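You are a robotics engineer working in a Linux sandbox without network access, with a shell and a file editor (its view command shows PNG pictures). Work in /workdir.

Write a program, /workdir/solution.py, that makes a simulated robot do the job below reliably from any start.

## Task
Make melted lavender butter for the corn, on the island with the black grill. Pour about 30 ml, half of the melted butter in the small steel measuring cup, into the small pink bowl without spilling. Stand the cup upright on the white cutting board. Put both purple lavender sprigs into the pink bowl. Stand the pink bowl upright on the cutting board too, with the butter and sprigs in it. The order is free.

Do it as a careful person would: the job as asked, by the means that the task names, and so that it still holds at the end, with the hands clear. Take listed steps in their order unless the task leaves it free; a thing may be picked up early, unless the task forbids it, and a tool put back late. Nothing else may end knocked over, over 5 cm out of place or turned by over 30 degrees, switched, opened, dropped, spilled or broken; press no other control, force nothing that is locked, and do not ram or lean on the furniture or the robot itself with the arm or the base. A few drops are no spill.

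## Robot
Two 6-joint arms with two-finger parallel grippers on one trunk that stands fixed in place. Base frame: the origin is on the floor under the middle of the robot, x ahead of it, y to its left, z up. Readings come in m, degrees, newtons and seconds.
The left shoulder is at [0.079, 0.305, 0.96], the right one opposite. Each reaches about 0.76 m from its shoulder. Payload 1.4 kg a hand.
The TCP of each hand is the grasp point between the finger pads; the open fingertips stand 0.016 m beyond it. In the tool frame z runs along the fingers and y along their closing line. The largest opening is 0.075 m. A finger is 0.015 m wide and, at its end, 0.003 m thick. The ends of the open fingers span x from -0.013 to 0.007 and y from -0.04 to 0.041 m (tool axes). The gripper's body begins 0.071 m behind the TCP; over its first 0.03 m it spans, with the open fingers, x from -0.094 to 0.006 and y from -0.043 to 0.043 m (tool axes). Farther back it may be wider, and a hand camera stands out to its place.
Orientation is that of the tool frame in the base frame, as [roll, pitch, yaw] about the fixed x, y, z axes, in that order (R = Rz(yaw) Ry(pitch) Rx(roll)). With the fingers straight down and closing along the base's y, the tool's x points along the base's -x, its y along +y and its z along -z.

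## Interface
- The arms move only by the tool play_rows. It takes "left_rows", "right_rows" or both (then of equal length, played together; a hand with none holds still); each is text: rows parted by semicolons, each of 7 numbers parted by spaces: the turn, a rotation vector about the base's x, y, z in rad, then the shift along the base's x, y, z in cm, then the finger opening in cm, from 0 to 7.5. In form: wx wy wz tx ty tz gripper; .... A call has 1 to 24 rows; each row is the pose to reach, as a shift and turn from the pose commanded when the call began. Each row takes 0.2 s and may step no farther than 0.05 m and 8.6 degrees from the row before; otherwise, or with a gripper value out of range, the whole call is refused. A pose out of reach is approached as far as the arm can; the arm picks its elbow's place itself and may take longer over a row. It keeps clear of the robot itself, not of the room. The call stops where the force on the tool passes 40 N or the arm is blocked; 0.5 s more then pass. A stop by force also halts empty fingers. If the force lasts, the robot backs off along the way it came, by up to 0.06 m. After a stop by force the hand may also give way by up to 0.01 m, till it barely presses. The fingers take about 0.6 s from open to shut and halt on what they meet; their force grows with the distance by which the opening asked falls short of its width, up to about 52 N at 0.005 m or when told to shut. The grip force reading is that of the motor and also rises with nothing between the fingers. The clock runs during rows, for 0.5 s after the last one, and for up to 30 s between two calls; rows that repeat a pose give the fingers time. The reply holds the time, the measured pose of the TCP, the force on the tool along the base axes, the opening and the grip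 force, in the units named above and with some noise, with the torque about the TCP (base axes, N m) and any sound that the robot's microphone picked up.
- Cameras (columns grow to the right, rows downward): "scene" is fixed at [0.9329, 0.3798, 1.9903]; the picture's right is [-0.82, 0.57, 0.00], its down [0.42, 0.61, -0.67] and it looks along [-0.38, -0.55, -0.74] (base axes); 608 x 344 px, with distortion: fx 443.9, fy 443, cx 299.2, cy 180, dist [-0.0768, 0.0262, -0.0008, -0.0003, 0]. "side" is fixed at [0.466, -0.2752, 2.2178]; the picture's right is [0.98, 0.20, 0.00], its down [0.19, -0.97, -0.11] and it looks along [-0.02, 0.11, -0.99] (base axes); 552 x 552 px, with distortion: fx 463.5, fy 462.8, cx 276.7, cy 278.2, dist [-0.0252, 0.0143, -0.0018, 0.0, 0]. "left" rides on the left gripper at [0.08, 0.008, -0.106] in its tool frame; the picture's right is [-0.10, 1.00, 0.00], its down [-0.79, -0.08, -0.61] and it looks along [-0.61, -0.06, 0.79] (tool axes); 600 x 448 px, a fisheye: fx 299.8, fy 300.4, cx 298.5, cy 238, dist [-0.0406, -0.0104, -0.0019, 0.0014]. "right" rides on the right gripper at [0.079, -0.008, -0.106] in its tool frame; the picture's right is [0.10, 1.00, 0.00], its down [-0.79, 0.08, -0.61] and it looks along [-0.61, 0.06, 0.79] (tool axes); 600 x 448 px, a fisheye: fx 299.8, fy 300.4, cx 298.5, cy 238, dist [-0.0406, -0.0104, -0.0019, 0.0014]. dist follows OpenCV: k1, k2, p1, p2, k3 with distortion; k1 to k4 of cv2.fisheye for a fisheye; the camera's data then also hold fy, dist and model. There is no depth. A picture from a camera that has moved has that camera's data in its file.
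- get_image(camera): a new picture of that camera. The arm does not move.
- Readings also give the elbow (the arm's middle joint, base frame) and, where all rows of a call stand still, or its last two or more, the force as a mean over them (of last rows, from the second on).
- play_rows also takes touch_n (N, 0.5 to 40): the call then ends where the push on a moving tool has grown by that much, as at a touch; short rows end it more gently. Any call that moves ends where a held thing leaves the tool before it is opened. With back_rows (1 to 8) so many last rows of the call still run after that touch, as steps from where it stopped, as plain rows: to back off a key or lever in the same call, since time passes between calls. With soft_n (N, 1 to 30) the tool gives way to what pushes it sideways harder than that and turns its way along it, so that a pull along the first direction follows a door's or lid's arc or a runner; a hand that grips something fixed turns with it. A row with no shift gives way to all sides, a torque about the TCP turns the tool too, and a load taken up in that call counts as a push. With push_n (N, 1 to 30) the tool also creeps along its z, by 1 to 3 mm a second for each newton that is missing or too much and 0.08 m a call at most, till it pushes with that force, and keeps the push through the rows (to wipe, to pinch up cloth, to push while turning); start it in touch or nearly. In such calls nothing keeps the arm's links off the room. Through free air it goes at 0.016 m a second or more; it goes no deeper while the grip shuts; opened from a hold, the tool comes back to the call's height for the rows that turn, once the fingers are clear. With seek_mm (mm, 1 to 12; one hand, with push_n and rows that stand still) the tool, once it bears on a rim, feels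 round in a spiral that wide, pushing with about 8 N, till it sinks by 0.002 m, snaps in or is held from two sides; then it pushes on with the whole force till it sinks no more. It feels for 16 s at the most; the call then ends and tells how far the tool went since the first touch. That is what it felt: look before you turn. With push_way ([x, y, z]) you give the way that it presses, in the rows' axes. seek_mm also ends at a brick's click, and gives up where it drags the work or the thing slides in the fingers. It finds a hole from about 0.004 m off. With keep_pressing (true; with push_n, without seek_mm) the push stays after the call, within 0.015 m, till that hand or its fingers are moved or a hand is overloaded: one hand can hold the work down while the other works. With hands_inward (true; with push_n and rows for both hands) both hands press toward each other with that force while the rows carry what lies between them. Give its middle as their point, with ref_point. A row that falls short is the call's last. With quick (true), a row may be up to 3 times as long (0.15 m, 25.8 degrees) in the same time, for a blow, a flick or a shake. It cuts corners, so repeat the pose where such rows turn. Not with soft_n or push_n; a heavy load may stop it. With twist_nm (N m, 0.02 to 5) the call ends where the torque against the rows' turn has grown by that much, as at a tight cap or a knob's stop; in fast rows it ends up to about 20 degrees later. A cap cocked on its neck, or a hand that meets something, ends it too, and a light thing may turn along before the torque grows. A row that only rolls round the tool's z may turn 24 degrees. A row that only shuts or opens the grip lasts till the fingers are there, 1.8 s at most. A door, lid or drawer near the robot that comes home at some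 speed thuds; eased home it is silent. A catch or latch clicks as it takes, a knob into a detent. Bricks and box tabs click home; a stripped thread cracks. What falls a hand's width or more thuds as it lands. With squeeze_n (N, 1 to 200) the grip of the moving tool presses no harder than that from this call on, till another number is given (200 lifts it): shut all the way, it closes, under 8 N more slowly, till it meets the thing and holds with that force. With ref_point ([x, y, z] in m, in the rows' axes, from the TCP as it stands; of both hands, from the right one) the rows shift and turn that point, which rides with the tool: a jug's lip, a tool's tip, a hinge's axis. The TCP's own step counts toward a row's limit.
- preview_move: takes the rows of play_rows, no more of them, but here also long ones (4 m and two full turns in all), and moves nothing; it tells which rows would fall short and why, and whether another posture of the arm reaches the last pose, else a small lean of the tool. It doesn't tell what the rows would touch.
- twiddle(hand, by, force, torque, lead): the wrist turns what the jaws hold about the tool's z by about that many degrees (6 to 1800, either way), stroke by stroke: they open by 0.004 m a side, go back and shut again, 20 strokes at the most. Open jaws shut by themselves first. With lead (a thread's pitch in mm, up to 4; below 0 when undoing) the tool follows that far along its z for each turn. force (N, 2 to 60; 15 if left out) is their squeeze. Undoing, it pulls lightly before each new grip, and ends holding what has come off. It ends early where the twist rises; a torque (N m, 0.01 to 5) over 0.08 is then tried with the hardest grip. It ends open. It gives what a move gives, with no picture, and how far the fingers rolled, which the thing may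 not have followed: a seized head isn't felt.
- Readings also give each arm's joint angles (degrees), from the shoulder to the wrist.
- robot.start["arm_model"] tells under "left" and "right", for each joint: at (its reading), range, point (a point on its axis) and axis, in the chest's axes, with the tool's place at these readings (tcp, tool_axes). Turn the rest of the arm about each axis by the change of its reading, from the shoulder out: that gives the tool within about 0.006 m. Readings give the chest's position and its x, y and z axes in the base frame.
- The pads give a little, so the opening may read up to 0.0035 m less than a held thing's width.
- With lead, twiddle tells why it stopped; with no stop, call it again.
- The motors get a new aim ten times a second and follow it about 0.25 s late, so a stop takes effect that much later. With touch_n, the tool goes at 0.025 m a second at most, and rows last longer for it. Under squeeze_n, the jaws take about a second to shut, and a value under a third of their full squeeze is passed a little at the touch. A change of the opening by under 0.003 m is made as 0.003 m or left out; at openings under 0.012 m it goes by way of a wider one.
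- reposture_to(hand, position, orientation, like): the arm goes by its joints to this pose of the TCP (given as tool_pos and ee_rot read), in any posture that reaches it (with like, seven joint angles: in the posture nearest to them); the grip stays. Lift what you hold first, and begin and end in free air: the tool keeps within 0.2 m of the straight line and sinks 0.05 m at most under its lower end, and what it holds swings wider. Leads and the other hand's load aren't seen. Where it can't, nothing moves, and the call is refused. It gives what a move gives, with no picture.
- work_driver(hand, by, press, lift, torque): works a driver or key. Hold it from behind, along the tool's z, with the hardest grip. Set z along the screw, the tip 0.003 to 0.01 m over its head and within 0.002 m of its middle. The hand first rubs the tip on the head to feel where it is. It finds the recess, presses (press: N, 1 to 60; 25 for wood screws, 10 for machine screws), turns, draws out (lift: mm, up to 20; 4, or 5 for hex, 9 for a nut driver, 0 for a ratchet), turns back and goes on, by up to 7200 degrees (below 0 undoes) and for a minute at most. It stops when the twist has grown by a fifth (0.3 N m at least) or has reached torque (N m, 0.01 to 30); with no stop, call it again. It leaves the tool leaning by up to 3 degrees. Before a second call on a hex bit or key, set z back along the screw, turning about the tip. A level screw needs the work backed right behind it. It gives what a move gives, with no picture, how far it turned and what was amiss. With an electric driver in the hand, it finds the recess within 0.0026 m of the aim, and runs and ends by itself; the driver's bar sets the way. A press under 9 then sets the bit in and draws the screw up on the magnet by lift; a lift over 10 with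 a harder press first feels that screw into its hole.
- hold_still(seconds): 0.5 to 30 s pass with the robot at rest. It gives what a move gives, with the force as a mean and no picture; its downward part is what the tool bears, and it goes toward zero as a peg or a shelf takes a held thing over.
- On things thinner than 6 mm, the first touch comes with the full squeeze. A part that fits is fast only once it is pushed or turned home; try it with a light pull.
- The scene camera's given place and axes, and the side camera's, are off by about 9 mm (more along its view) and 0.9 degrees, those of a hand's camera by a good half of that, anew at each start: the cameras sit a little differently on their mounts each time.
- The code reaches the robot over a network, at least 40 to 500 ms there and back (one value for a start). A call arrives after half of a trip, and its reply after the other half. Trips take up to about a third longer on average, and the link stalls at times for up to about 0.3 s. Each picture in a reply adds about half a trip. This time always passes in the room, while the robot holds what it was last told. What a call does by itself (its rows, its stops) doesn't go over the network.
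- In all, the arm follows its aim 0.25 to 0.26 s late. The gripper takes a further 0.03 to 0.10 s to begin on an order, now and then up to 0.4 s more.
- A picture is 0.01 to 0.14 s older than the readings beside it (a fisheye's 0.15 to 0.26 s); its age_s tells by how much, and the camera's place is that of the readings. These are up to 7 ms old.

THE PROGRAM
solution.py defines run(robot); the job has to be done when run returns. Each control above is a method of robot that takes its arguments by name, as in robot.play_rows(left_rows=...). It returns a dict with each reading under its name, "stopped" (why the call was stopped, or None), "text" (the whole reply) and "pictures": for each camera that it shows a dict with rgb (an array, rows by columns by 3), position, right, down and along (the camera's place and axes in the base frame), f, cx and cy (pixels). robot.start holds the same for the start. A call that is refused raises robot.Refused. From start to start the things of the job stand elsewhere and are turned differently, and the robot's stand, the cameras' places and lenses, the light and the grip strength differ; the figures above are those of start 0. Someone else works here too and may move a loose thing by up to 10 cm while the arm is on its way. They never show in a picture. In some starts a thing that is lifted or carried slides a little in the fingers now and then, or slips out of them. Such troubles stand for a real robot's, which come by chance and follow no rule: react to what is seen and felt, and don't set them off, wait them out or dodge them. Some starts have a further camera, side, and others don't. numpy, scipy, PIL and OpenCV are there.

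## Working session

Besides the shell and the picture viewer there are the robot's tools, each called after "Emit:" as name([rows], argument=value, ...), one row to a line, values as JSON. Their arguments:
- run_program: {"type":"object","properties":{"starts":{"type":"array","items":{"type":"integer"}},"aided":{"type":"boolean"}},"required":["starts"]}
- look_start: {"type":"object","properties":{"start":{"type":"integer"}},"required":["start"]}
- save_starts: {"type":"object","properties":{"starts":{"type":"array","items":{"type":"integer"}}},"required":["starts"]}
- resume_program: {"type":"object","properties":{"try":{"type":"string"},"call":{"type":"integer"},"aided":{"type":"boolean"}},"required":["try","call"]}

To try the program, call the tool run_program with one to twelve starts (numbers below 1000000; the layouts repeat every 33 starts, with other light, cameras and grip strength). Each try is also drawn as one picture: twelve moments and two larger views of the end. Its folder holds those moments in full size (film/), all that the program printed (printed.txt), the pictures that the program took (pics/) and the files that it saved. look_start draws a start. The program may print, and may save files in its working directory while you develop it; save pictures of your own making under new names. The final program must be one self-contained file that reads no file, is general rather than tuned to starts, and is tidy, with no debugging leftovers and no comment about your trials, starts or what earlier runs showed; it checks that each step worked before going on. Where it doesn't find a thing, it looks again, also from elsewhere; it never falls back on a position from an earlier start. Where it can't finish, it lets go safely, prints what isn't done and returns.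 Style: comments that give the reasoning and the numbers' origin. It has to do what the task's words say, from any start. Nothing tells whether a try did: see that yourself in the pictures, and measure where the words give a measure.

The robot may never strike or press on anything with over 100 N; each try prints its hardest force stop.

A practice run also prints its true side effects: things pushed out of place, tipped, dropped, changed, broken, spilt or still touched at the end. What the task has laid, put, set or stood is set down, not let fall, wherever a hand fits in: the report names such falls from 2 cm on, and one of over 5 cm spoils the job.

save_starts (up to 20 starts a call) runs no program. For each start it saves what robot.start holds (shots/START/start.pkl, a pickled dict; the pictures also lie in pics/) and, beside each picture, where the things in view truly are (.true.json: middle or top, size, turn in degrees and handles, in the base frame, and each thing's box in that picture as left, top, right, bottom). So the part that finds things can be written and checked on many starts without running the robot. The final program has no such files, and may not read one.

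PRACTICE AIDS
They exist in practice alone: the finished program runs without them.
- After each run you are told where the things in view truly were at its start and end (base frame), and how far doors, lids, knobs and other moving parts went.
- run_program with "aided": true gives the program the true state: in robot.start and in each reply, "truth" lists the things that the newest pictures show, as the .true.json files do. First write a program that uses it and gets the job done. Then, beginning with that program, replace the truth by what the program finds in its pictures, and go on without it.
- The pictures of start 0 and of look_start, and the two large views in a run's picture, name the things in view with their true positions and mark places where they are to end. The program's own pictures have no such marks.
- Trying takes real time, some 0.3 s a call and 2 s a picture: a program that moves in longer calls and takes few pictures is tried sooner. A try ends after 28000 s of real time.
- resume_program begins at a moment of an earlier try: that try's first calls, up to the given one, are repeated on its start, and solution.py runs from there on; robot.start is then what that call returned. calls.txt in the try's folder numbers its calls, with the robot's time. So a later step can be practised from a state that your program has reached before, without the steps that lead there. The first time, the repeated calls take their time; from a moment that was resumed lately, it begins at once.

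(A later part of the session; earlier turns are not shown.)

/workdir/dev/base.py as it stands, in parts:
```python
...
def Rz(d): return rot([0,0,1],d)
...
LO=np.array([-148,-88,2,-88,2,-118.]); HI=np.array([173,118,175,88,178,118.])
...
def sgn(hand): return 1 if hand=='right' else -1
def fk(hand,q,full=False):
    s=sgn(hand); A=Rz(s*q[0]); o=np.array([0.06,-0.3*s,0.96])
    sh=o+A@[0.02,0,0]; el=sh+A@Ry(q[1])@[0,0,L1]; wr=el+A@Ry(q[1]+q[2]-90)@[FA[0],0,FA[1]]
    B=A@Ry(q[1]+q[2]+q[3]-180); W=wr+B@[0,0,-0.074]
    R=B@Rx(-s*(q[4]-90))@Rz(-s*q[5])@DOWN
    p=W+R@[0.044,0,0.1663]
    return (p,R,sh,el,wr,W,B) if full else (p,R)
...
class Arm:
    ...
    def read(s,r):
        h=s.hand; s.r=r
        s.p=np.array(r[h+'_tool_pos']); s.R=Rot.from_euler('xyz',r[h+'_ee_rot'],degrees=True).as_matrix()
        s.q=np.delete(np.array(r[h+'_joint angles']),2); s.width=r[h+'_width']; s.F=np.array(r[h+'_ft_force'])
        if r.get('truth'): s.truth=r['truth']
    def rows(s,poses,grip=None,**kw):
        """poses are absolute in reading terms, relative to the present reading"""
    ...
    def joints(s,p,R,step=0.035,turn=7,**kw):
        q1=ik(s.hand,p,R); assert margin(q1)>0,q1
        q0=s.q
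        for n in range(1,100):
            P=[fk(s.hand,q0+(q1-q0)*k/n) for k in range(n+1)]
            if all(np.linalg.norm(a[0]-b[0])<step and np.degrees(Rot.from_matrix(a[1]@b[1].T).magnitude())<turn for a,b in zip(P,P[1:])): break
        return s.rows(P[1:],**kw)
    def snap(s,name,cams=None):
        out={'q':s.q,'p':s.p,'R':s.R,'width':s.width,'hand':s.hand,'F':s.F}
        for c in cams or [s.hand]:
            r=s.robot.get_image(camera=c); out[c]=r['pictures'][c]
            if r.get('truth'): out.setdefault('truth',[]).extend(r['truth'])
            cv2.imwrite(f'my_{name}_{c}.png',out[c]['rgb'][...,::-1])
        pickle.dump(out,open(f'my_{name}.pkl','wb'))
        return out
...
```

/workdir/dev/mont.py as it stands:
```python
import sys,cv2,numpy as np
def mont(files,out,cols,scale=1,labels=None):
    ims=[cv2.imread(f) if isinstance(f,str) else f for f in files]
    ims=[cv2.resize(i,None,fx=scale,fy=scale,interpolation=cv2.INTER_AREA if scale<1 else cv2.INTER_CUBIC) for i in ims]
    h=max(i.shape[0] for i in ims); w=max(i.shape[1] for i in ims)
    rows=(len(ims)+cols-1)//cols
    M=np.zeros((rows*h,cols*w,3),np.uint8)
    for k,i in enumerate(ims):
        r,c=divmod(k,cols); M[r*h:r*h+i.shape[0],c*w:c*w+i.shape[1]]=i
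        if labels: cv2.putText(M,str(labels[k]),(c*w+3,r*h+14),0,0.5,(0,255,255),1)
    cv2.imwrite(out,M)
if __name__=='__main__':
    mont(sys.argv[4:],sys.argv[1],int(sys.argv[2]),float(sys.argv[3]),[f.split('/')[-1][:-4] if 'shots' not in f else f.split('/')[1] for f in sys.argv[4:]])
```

View /tmp/a.png

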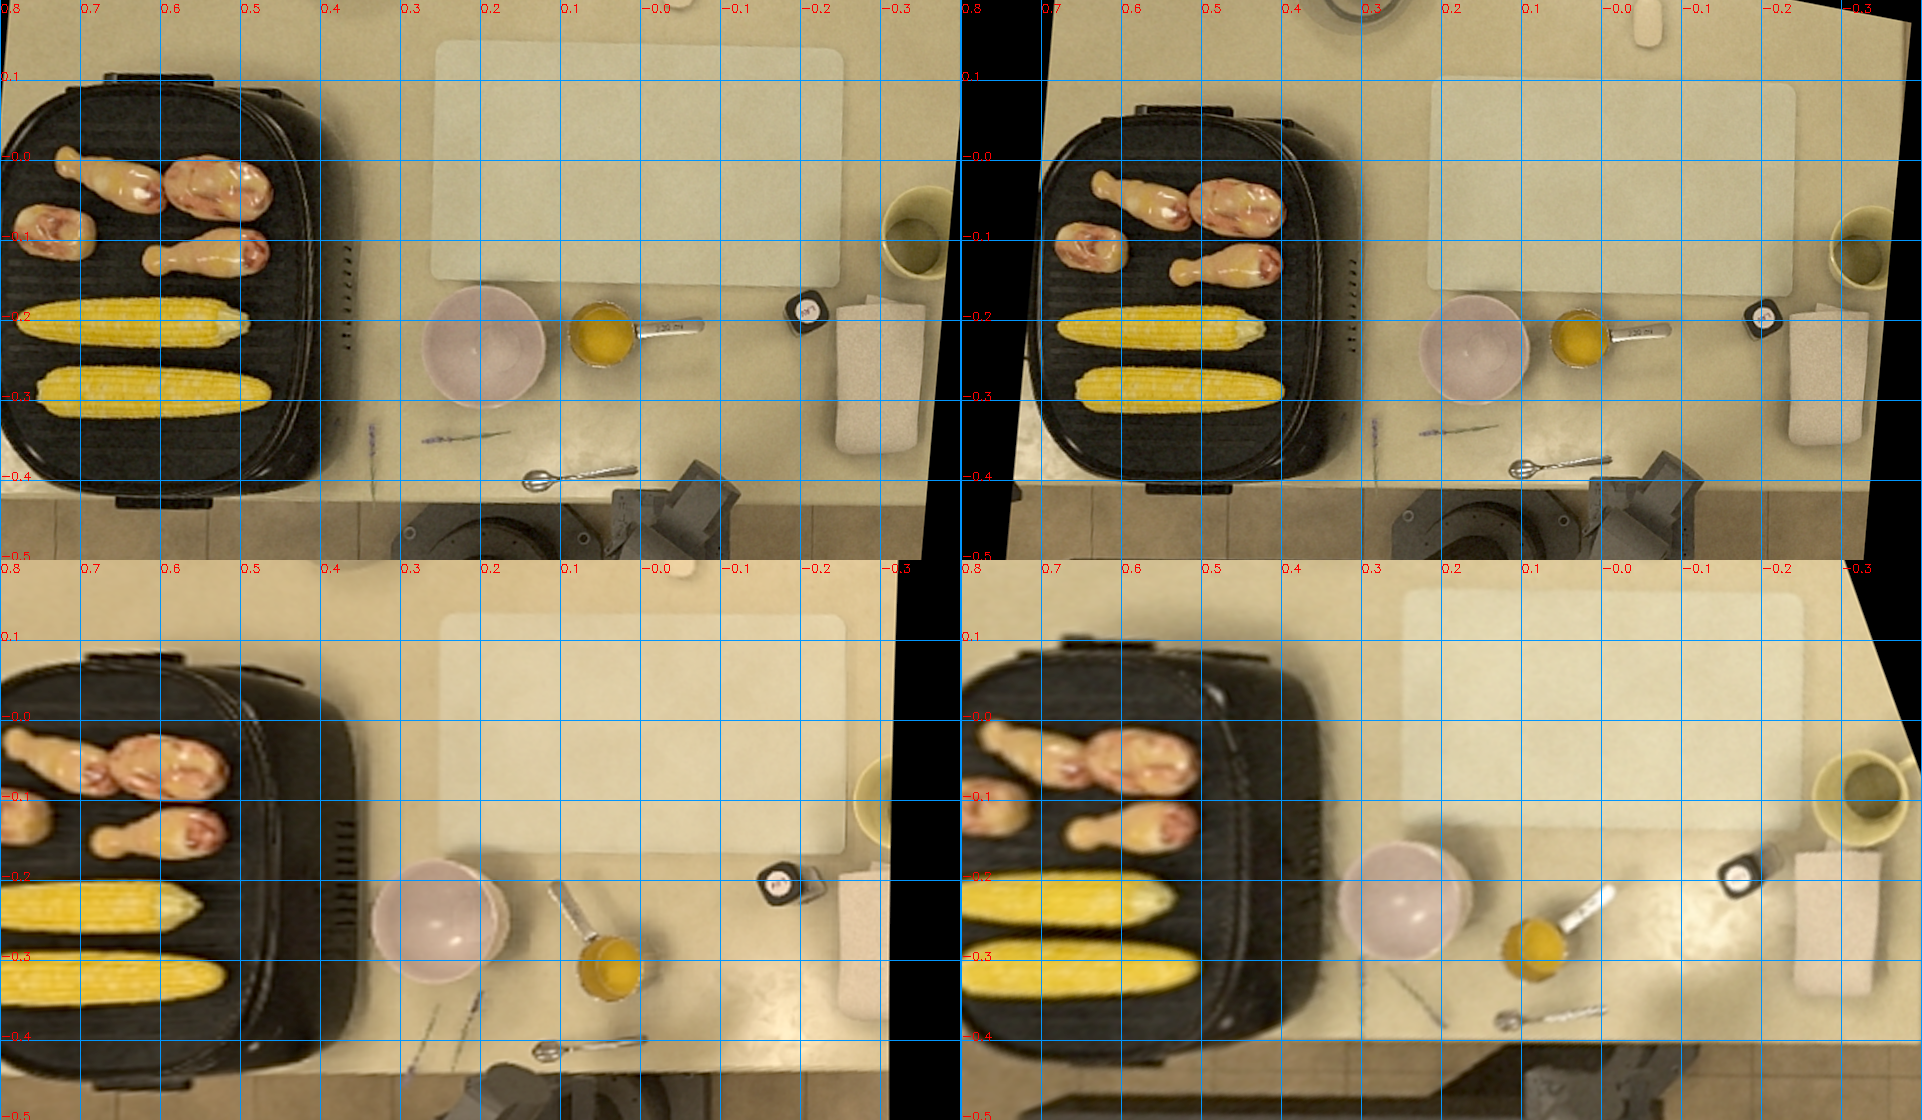

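```bash
cd /workdir; cat > dev/coll.py <<'E'
from base import *
TABLE=0.92
def hand_balls(w):
    b=[]
    for s in(-1,1):
        for z,r,xs in((0.014,0.002,(0.004,-0.006)),(0.0,0.003,(0.003,-0.008,-0.018)),(-0.02,0.006,(0,-0.017,-0.034)),(-0.045,0.013,(-0.007,-0.03,-0.05)),(-0.068,0.013,(-0.007,-0.035,-0.06,-0.085))):
            b+=[(x,s*(w/2+r),z,r) for x in xs]
    b+=[(x,y,-0.085,0.015) for x in(-0.009,-0.044,-0.079) for y in(-0.028,0,0.028)]
    b+=[(-0.044,0,z,0.032) for z in(-0.115,-0.14,-0.166)]
    b+=[(0.085,0,-0.118,0.022)]+[(x,0,-0.118,0.008) for x in(0.055,0.03,0.005)]
    return np.array(b)
def balls(hand,q,w):
    p,R,sh,el,wr,W,B=fk(hand,q,True); h=hand_balls(w)
    P=np.r_[p+h[:,:3]@R.T,[W+B@[0.06,0,0],W+B@[0.04,0,0.04],wr,wr*0.7+el*0.3,wr*0.4+el*0.6]]
    return P,np.r_[h[:,3],0.045,0.035,0.045,0.04,0.04]
def cyl(P,c,r,top):
    a=np.hypot(P[...,0]-c[0],P[...,1]-c[1])-r; b=P[...,2]-top
    return np.hypot(np.maximum(a,0),np.maximum(b,0))+np.minimum(np.maximum(a,b),0)
def rbox(P,c,hx,hy,rad,top):
    x=np.abs(P[...,0]-c[0])-hx+rad; y=np.abs(P[...,1]-c[1])-hy+rad
    a=np.hypot(np.maximum(x,0),np.maximum(y,0))+np.minimum(np.maximum(x,y),0)-rad; b=P[...,2]-top
    return np.hypot(np.maximum(a,0),np.maximum(b,0))+np.minimum(np.maximum(a,b),0)
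class World:
    def __init__(s,truth):
        g=lambda n:[t for t in truth if t['name']==n]
        s.board=np.array(g('cutting board')[0]['top']); s.bowl=np.array(g('small bowl')[0]['centre'])
        c=g('measuring cup')[0]; s.yaw=c['yaw']; s.hd=Rz(s.yaw)[:,0]; s.cup=np.array(c['centre'])-0.0435*s.hd
        s.grill=s.board+[-0.174,0.53,0]; s.jar=s.board+[-0.191,-0.207,0]; s.mug=s.board+[-0.09,-0.36,0]
        s.sprigs=g('lavender sprig')
    def sdf(s,P):
        return np.min([P[...,2]-TABLE,rbox(P,s.grill,0.24,0.186,0.08,1.056),rbox(P,s.grill,0.16,0.16,0.03,1.11),cyl(P,s.jar,0.03,1.045),cyl(P,s.mug,0.07,1.045),cyl(P,s.bowl,0.073,0.994),cyl(P,s.cup,0.039,0.972),cyl(P,s.cup+0.09*s.hd,0.04,0.972)],0)
    def clear(s,hand,q,w=0.075):
        P,r=balls(hand,q,w); return (s.sdf(P)-r).min()
def in_view(hand,p,R,X):
    v=(X-p)@R-[0.08,0,-0.106]; v/=np.linalg.norm(v,axis=-1,keepdims=True)
    up=np.degrees(np.arctan2(-v[...,0],v[...,2]))
    return (up>-5)&(up<31)&(v@[-0.61,0,0.79]>np.cos(np.radians(55)))
E
cat > solution.py <<'E'
import sys; sys.path.insert(0,'/workdir/dev')
from coll import *
def run(robot):
    w=World(robot.start['truth']); hand='left' if w.board[1]>0.2 else 'right'
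    a=Arm(robot,hand); rng=np.random.default_rng(1); s=sgn(hand)
    a.snap('start',['scene','side',hand])
    q=a.q.copy(); q[2]-=25; q[3]-=5; a.joints(*fk(hand,q))
    n=0
    for it in range(200000):
        q=rng.uniform([-70,-15,15,10,45,-110],[70,60,100,84,135,110])
        p,R=fk(hand,q)
        if not in_view(hand,p,R,np.array([w.bowl+[0,0,0.037],w.cup+[0,0,0.026]])).all(): continue
        if not in_view(hand,p,R,w.bowl+[0,0,0.037]+0.05*np.array([[1,0,0],[-1,0,0],[0,1,0],[0,-1,0]])).all(): continue
        if p[0]<0.25 or abs(p[1]+0.3*s)>0.4 or p[1]*s>0.02: continue
        if min(w.clear(hand,a.q+(q-a.q)*k) for k in np.linspace(0.1,1,10))<0.04: continue
        a.joints(p,R); robot.hold_still(seconds=0.5); a.read(robot.hold_still(seconds=0.5)); a.snap(f'v{n:02d}'); n+=1
        if n%4==0:
            for k,sg in enumerate((1,-1)):
                q2=np.clip(q+sg*np.array([4,-4,-4,4,5,5]),LO+2,HI-2)
                if w.clear(hand,q2)>0.02:
                    a.joints(*fk(hand,q2)); a.joints(p,R); a.read(robot.hold_still(seconds=0.5)); a.snap(f'v{n-1:02d}b{k}')
        if n>=16: break
    for g in (5,3,1.5,0):
        a.rows([(a.p,a.R)]*3,grip=g); a.read(robot.hold_still(seconds=0.5)); a.snap(f'g{int(g*10):02d}')
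E
```

```text
(no output)
```

Emit:
run_program(starts=[5,10,12], aided=true)

```text
start 5: the program ran to its end; ended at 132 s after 108 calls; force stops 0; side effects: none; picture: runs/006_start5/film.png
truly, at the start (base frame, m): measuring cup middle [0.505, -0.408, 0.946], turned -83.0 degrees; small bowl middle [0.483, -0.231, 0.957], turned -94.0 degrees; cutting board top [0.716, -0.402, 0.924], turned 90.0 degrees; lavender sprig middle [0.334, -0.077, 0.924], turned 2.0 degrees; pink bowl top [0.483, -0.231, 0.927], turned -94.0 degrees; lavender sprig middle [0.373, -0.19, 0.924], turned 97.0 degrees; teaspoon middle [0.325, -0.333, 0.928], turned -83.0 degrees; electric grill cord middle [0.449, 0.534, 0.93]; corn cob middle [0.428, 0.098, 1.077], turned -90.0 degrees; jar cap middle [0.525, -0.609, 1.032], turned 117.0 degrees; lavender jar middle [0.525, -0.609, 0.976], turned 117.0 degrees; dish towel middle [0.449, -0.704, 0.938], its own corners [[0.524, -0.667, 0.934], [0.523, -0.738, 0.927], [0.542, -0.737, 0.939], [0.554, -0.69, 0.926]], 20% lying open; corn cob middle [0.504, 0.126, 1.076], turned 90.0 degrees; chicken thigh middle [0.603, 0.218, 1.066]; grill plate middle [0.542, 0.128, 1.048], turned 90.0 degrees; electric grill plug middle [0.4, 0.733, 1.015], turned 0.0 degrees
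truly, at the end (base frame, m): measuring cup middle [0.505, -0.408, 0.946], turned -83.0 degrees; small bowl middle [0.483, -0.231, 0.957], turned -94.0 degrees; cutting board top [0.716, -0.402, 0.924], turned 90.0 degrees; lavender sprig middle [0.334, -0.077, 0.924], turned 2.0 degrees; pink bowl top [0.483, -0.231, 0.927], turned -94.0 degrees; lavender sprig middle [0.373, -0.19, 0.924], turned 97.0 degrees; teaspoon middle [0.325, -0.333, 0.928], turned -83.0 degrees; electric grill cord middle [0.449, 0.534, 0.93]; corn cob middle [0.428, 0.098, 1.077], turned -90.0 degrees; corn cob middle [0.504, 0.126, 1.076], turned 90.0 degrees; chicken thigh middle [0.603, 0.218, 1.066]; grill plate middle [0.542, 0.128, 1.048], turned 90.0 degrees; jar cap middle [0.525, -0.609, 1.032], turned 117.0 degrees; electric grill plug middle [0.4, 0.733, 1.015], turned 0.0 degrees; electric grill middle [0.542, 0.128, 0.98], turned 90.0 degrees; lavender jar middle [0.525, -0.609, 0.976], turned 117.0 degrees

start 10: the program ran to its end; ended at 130 s after 113 calls; force stops 0; side effects: none; picture: runs/006_start10/film.png
truly, at the start (base frame, m): measuring cup middle [0.482, 0.529, 0.946], turned 66.0 degrees; small bowl middle [0.484, 0.708, 0.957], turned 90.0 degrees; cutting board top [0.716, 0.498, 0.924], turned 90.0 degrees; lavender sprig middle [0.327, 0.795, 0.924], turned -180.0 degrees; pink bowl top [0.484, 0.708, 0.927], turned 90.0 degrees; lavender sprig middle [0.341, 0.714, 0.924], turned 115.0 degrees; teaspoon middle [0.325, 0.567, 0.928], turned -83.0 degrees; jar cap middle [0.525, 0.291, 1.032], turned 117.0 degrees; lavender jar middle [0.525, 0.291, 0.976], turned 117.0 degrees; dish towel middle [0.449, 0.196, 0.938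], its own corners [[0.524, 0.233, 0.934], [0.523, 0.162, 0.927], [0.542, 0.163, 0.939], [0.554, 0.21, 0.926]], 20% lying open
truly, at the end (base frame, m): measuring cup middle [0.482, 0.529, 0.946], turned 66.0 degrees; small bowl middle [0.484, 0.708, 0.957], turned 90.0 degrees; cutting board top [0.716, 0.498, 0.924], turned 90.0 degrees; lavender sprig middle [0.327, 0.795, 0.924], turned -180.0 degrees; pink bowl top [0.484, 0.708, 0.927], turned 90.0 degrees; lavender sprig middle [0.341, 0.714, 0.924], turned 115.0 degrees; teaspoon middle [0.325, 0.567, 0.928], turned -83.0 degrees; corn cob middle [0.428, 0.998, 1.077], turned -90.0 degrees

start 12: the program ran to its end; ended at 115 s after 112 calls; force stops 0; side effects: none; picture: runs/006_start12/film.png
truly, at the start (base frame, m): measuring cup middle [0.461, -0.462, 0.946], turned 33.0 degrees; small bowl middle [0.484, -0.292, 0.957], turned 90.0 degrees; cutting board top [0.716, -0.502, 0.924], turned 90.0 degrees; lavender sprig middle [0.326, -0.223, 0.924], turned 158.0 degrees; pink bowl top [0.484, -0.292, 0.927], turned 90.0 degrees; lavender sprig middle [0.344, -0.28, 0.924], turned -21.0 degrees; teaspoon middle [0.325, -0.433, 0.928], turned -83.0 degrees; electric grill cord middle [0.449, 0.434, 0.93]; corn cob middle [0.428, -0.002, 1.077], turned -90.0 degrees; electric grill plug middle [0.4, 0.633, 1.015], turned 0.0 degrees; corn cob middle [0.504, 0.026, 1.076], turned 90.0 degrees; chicken thigh middle [0.603, 0.118, 1.066]; grill plate middle [0.542, 0.028, 1.048], turned 90.0 degrees; tongs middle [0.647, 0.335, 0.935], turned -170.0 degrees; jar cap middle [0.525, -0.709, 1.032], turned 117.0 degrees; electric grill middle [0.542, 0.028, 0.98],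 turned 90.0 degrees
truly, at the end (base frame, m): measuring cup middle [0.461, -0.462, 0.946], turned 33.0 degrees; small bowl middle [0.484, -0.292, 0.957], turned 90.0 degrees; cutting board top [0.716, -0.502, 0.924], turned 90.0 degrees; lavender sprig middle [0.326, -0.223, 0.924], turned 158.0 degrees; pink bowl top [0.484, -0.292, 0.927], turned 90.0 degrees; lavender sprig middle [0.344, -0.28, 0.924], turned -21.0 degrees; teaspoon middle [0.325, -0.433, 0.928], turned -83.0 degrees; electric grill cord middle [0.449, 0.434, 0.93]; jar cap middle [0.525, -0.709, 1.032], turned 117.0 degrees; lavender jar middle [0.525, -0.709, 0.976], turned 117.0 degrees; corn cob middle [0.428, -0.002, 1.077], turned -90.0 degrees; electric grill plug middle [0.4, 0.633, 1.015], turned 0.0 degrees; cutting board middle [0.716, -0.502, 0.922], turned 89.0 degrees; corn cob middle [0.504, 0.026, 1.076], turned 90.0 degrees; chicken thigh middle [0.603, 0.118, 1.066]; grill plate middle [0.542, 0.028, 1.048], turned 90.0 degrees
```

```bash
cd /workdir; python3 dev/mont.py /tmp/a.png 4 0.8 runs/006_start5/my_v0[0-3]_right.png runs/006_start10/my_v0[0-3]_left.png runs/006_start12/my_v0[0-1]_right.png runs/006_start12/my_g{15,00}_right.png
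```

```text
(no output)
```

View /tmp/a.png

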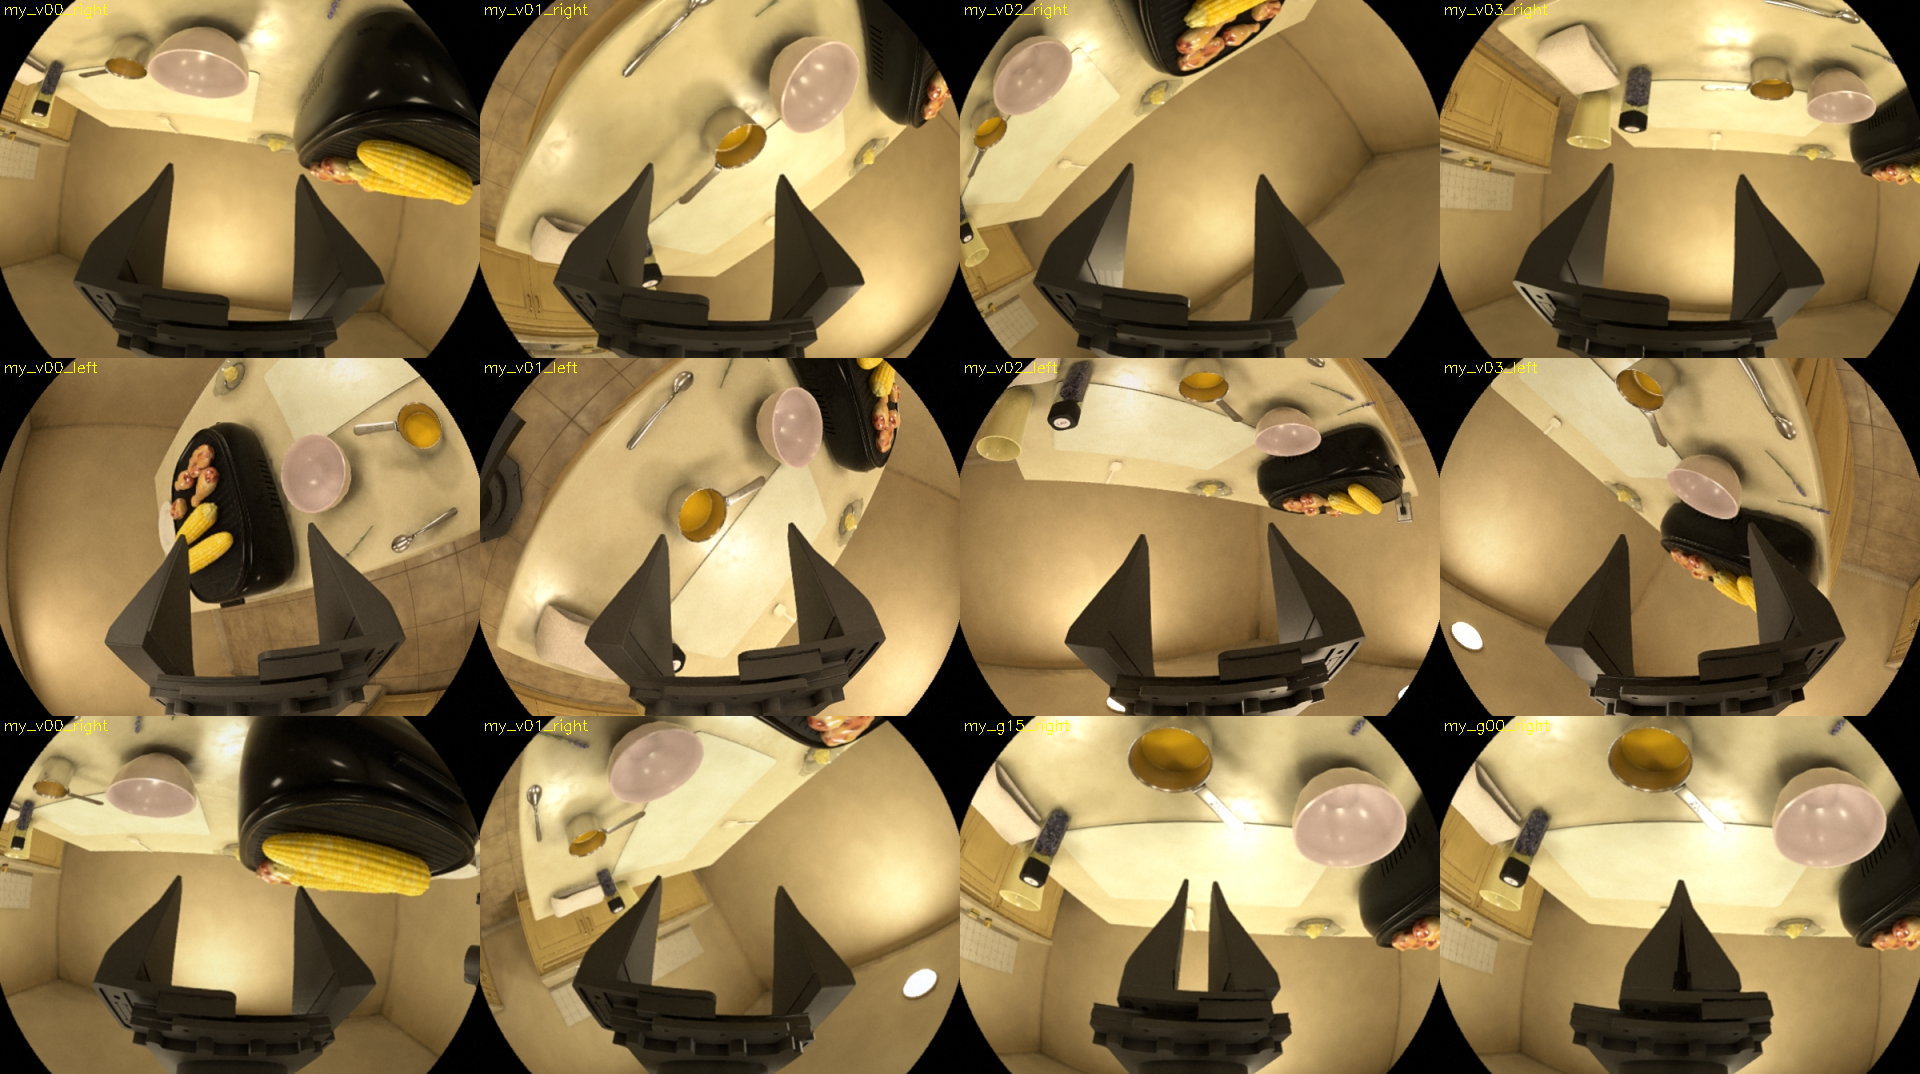

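```bash
cd /workdir; cat > dev/posefit.py <<'E'
import sys,glob; sys.path.insert(0,'/workdir/dev')
from coll import *
from mont import mont
from scipy.optimize import least_squares
from scipy.ndimage import map_coordinates
def circ(c,r,n=60):
    a=np.linspace(0,2*np.pi,n,endpoint=False); return np.c_[c[0]+r*np.cos(a),c[1]+r*np.sin(a),c[2]+0*a],np.c_[-np.sin(a),np.cos(a),0*a]
def seg(a,b,n):
    a,b=np.array(a),np.array(b); return np.linspace(a,b,n),np.tile((b-a)/np.linalg.norm(b-a),(n,1))
def draw(im,cam,P,s,col=(0,255,0)):
    u=(cam.pix(P)+0.5)*s-0.5
    for x in u: cv2.circle(im,tuple(np.int32(np.clip(x,-1e4,1e4)*16)),12,col,-1,cv2.LINE_AA,4)
G0=dict(rb=0.0715,zb=0.992,rc=0.0375,zc=0.971,bx=0.15,by=0.25,yaw=-0.6,front=-0.42,far=0.45,right=-0.39)
def model(w,g):
    B=w.board; R=Rz(g['yaw']); c=lambda x,y:B+R@[x,y,0]; bx,by=g['bx'],g['by']
    L=[circ([*w.bowl[:2],g['zb']],g['rb'],70),circ([*w.cup[:2],g['zc']],g['rc'],50),
       seg(c(-bx,-by+.02),c(-bx,by-.02),40),seg(c(bx,-by+.02),c(bx,by-.02),20),seg(c(-bx+.02,-by),c(bx-.02,-by),15),seg(c(-bx+.02,by),c(bx-.02,by),15),
       seg(B+[g['far'],-0.35,-0.006],B+[g['far'],0.5,-0.006],40),seg(B+[-0.38,g['right'],-0.008],B+[0.4,g['right'],-0.008],30)]
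    return np.concatenate([l[0] for l in L]),np.concatenate([l[1] for l in L]),np.concatenate([[i]*len(l[0]) for i,l in enumerate(L)])
def moved(cam0,x):
    c=Cam.__new__(Cam); c.__dict__=dict(cam0.__dict__); c.R=Rot.from_rotvec(x[:3]).as_matrix()@cam0.R; c.pos=cam0.pos+x[3:]; return c
def feats(rgb):
    f=cv2.GaussianBlur(rgb.astype(np.float32),(0,0),0.8)+4; L=np.log(f)
    return L[...,0]-L[...,1],L[...,2]-L[...,1],L[...,1]
def blob(mask,u):
    n,l,st,c=cv2.connectedComponentsWithStats(cv2.morphologyEx(mask.astype(np.uint8),cv2.MORPH_OPEN,np.ones((5,5))))
    k=[i for i in range(1,n) if st[i,4]>150]
    if not k: return None
    i=min(k,key=lambda i:np.linalg.norm(c[i]-u)); return c[i] if np.linalg.norm(c[i]-u)<50 else None
def measure(cam,F,P,T,lab,rng):
    a,b,g=F; u=cam.pix(P); t=cam.pix(P+1e-4*T)-u; n=np.c_[t[:,1],-t[:,0]]; n/=np.linalg.norm(n,axis=1)[:,None]+1e-12
    s=np.arange(-rng-1,rng+1.01,0.5); U=u[:,None]+s[None,:,None]*n[:,None]
    pr=[map_coordinates(f,[U[...,1],U[...,0]],order=1,mode='nearest') for f in F]
    d=[(p[:,2:]-p[:,:-2]) for p in pr]; s=s[1:-1]
    sc=np.sqrt((3*d[0])**2+(2*d[1])**2+d[2]**2)
    sc[lab==1]=np.abs(d[1][lab==1])
    k=np.argmax(sc*np.exp(-0.5*(s/rng)**2),1).clip(1,len(s)-2); i=np.arange(len(k))
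    y0,y1,y2=sc[i,k-1],sc[i,k],sc[i,k+1]; off=s[k]+0.5*np.clip(0.5*(y0-y2)/(y0-2*y1+y2-1e-9),-1,1)
    ok=(u[:,0]>3)&(u[:,0]<596)&(u[:,1]>3)&(u[:,1]<330)&(np.hypot(u[:,0]-298,u[:,1]-238)<305)&(y1>0.02)&(pr[2].min(1)>np.log(45))
    return u+off[:,None]*n,n,ok
def fitview(cam0,w,g,x=None):
    F=feats(cam0.rgb); P,T,lab=model(w,g)
    if x is None:
        a,b,_=F; X=np.array([w.bowl+[0,0,0.02],w.cup+[0,0,0.026]]); u=cam0.pix(X)
        tb=np.median(b[:200,150:450]); ta=np.median(a[:200,150:450])
        obs=[blob((b>tb+0.1)&(a>ta+0.03)&(F[2]>np.log(60)),u[0]),blob((b<tb-0.45)&(F[2]>np.log(45)),u[1])]
        k=[i for i in(0,1) if obs[i] is not None]
        x=least_squares(lambda x:np.r_[np.ravel([moved(cam0,x).pix(X[i])-obs[i] for i in k])/3,x[:3]/0.05,x[3:]/0.01],np.zeros(6)).x
        R=(10,8,6,4,3,2)
    else: R=(3,2)
    for rng in R:
        m,n,ok=measure(moved(cam0,x),F,P,T,lab,rng)
        r=least_squares(lambda x:np.r_[((moved(cam0,x).pix(P[ok])-m[ok])*n[ok]).sum(1),x[:3]/0.1,x[3:]/0.03],x,loss='cauchy',f_scale=max(0.5,rng/5),x_scale=0.01); x=r.x
    res=r.fun[:-6]
    return x,(m,n,ok),np.mean(np.abs(res)<0.7),ok.sum()
def load(run):
    st=pickle.load(open(f'{run}/my_start.pkl','rb')); w=World(st['truth']); V=[]
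    for f in sorted(glob.glob(f'{run}/my_v*.pkl')):
        d=pickle.load(open(f,'rb')); d['name']=f.split('my_')[-1][:-4]; d['cam']=Cam(d[d['hand']]); V.append(d)
    return w,V
if __name__=='__main__':
    g=dict(G0); keys=['rb','zb','rc','zc','bx','by','yaw','far','right']; data=[load(r) for r in sys.argv[1:]]
    for it in range(5):
        allv=[]
        for w,V in data:
            for d in V:
                d['x'],d['m'],d['inl'],d['n']=fitview(d['cam'],w,g,None if it<3 else d['x'])
                if d['inl']>0.35: allv.append((w,d))
        # joint refinement with poses eliminated
        H=np.zeros((len(keys),)*2); bvec=np.zeros(len(keys))
        for w,d in allv:
            m,n,ok=d['m']
            def f(z):
                gg=dict(g); 
                for k,v in zip(keys,z[6:]): gg[k]=g[k]+v*(100 if k=='yaw' else 1)
                return ((moved(d['cam'],d['x']+z[:6]).pix(model(w,gg)[0][ok])-m[ok])*n[ok]).sum(1)
            r=f(np.zeros(6+len(keys))); J=np.array([(f(e*1e-5)-r)/1e-5 for e in np.eye(6+len(keys))]).T; W=1/(1+(r/0.7)**2)
            A=J.T@(J*W[:,None]); b=J.T@(W*r); Ai=np.linalg.inv(A[:6,:6]+np.eye(6)*100)
            H+=A[6:,6:]-A[6:,:6]@Ai@A[:6,6:]; bvec+=b[6:]-A[6:,:6]@Ai@b[:6]
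        dz=-np.linalg.solve(H+np.eye(len(keys))*1e3,bvec)*1.5
        for k,v in zip(keys,dz): g[k]+=v*(100 if k=='yaw' else 1)
        print(len(allv),np.mean([d['inl'] for w,d in allv]).round(2),{k:round(float(v),4) for k,v in g.items()})
    pickle.dump((g,data),open('/tmp/fit.pkl','wb'))
    out=[]
    for w,V in data:
        for d in V[:2]:
            im=cv2.resize(d['cam'].rgb[:300,:,::-1],None,fx=1.5,fy=1.5,interpolation=cv2.INTER_CUBIC); draw(im,moved(d['cam'],d['x']),model(w,g)[0],1.5); out.append(im)
    mont(out,'/tmp/a.png',2)
E
time python3 dev/posefit.py runs/006_start{5,10,12}
```

```text
70 0.65 {'rb': 0.0723, 'zb': 0.9937, 'rc': 0.0369, 'zc': 0.9723, 'bx': 0.1495, 'by': 0.2532, 'yaw': -0.5179, 'front': -0.42, 'far': 0.4347, 'right': -0.3981}
70 0.74 {'rb': 0.0727, 'zb': 0.9943, 'rc': 0.0364, 'zc': 0.9725, 'bx': 0.1492, 'by': 0.2549, 'yaw': -0.4495, 'front': -0.42, 'far': 0.4338, 'right': -0.4049}
71 0.77 {'rb': 0.0728, 'zb': 0.994, 'rc': 0.0362, 'zc': 0.9719, 'bx': 0.1495, 'by': 0.2549, 'yaw': -0.4428, 'front': -0.42, 'far': 0.4346, 'right': -0.4097}
71 0.79 {'rb': 0.0728, 'zb': 0.9937, 'rc': 0.036, 'zc': 0.9712, 'bx': 0.1498, 'by': 0.2548, 'yaw': -0.5115, 'front': -0.42, 'far': 0.4367, 'right': -0.4114}
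71 0.8 {'rb': 0.0728, 'zb': 0.9936, 'rc': 0.0359, 'zc': 0.9708, 'bx': 0.15, 'by': 0.2548, 'yaw': -0.5315, 'front': -0.42, 'far': 0.4374, 'right': -0.4118}
real	0m38.924s
user	0m37.231s
sys	0m2.104s
```

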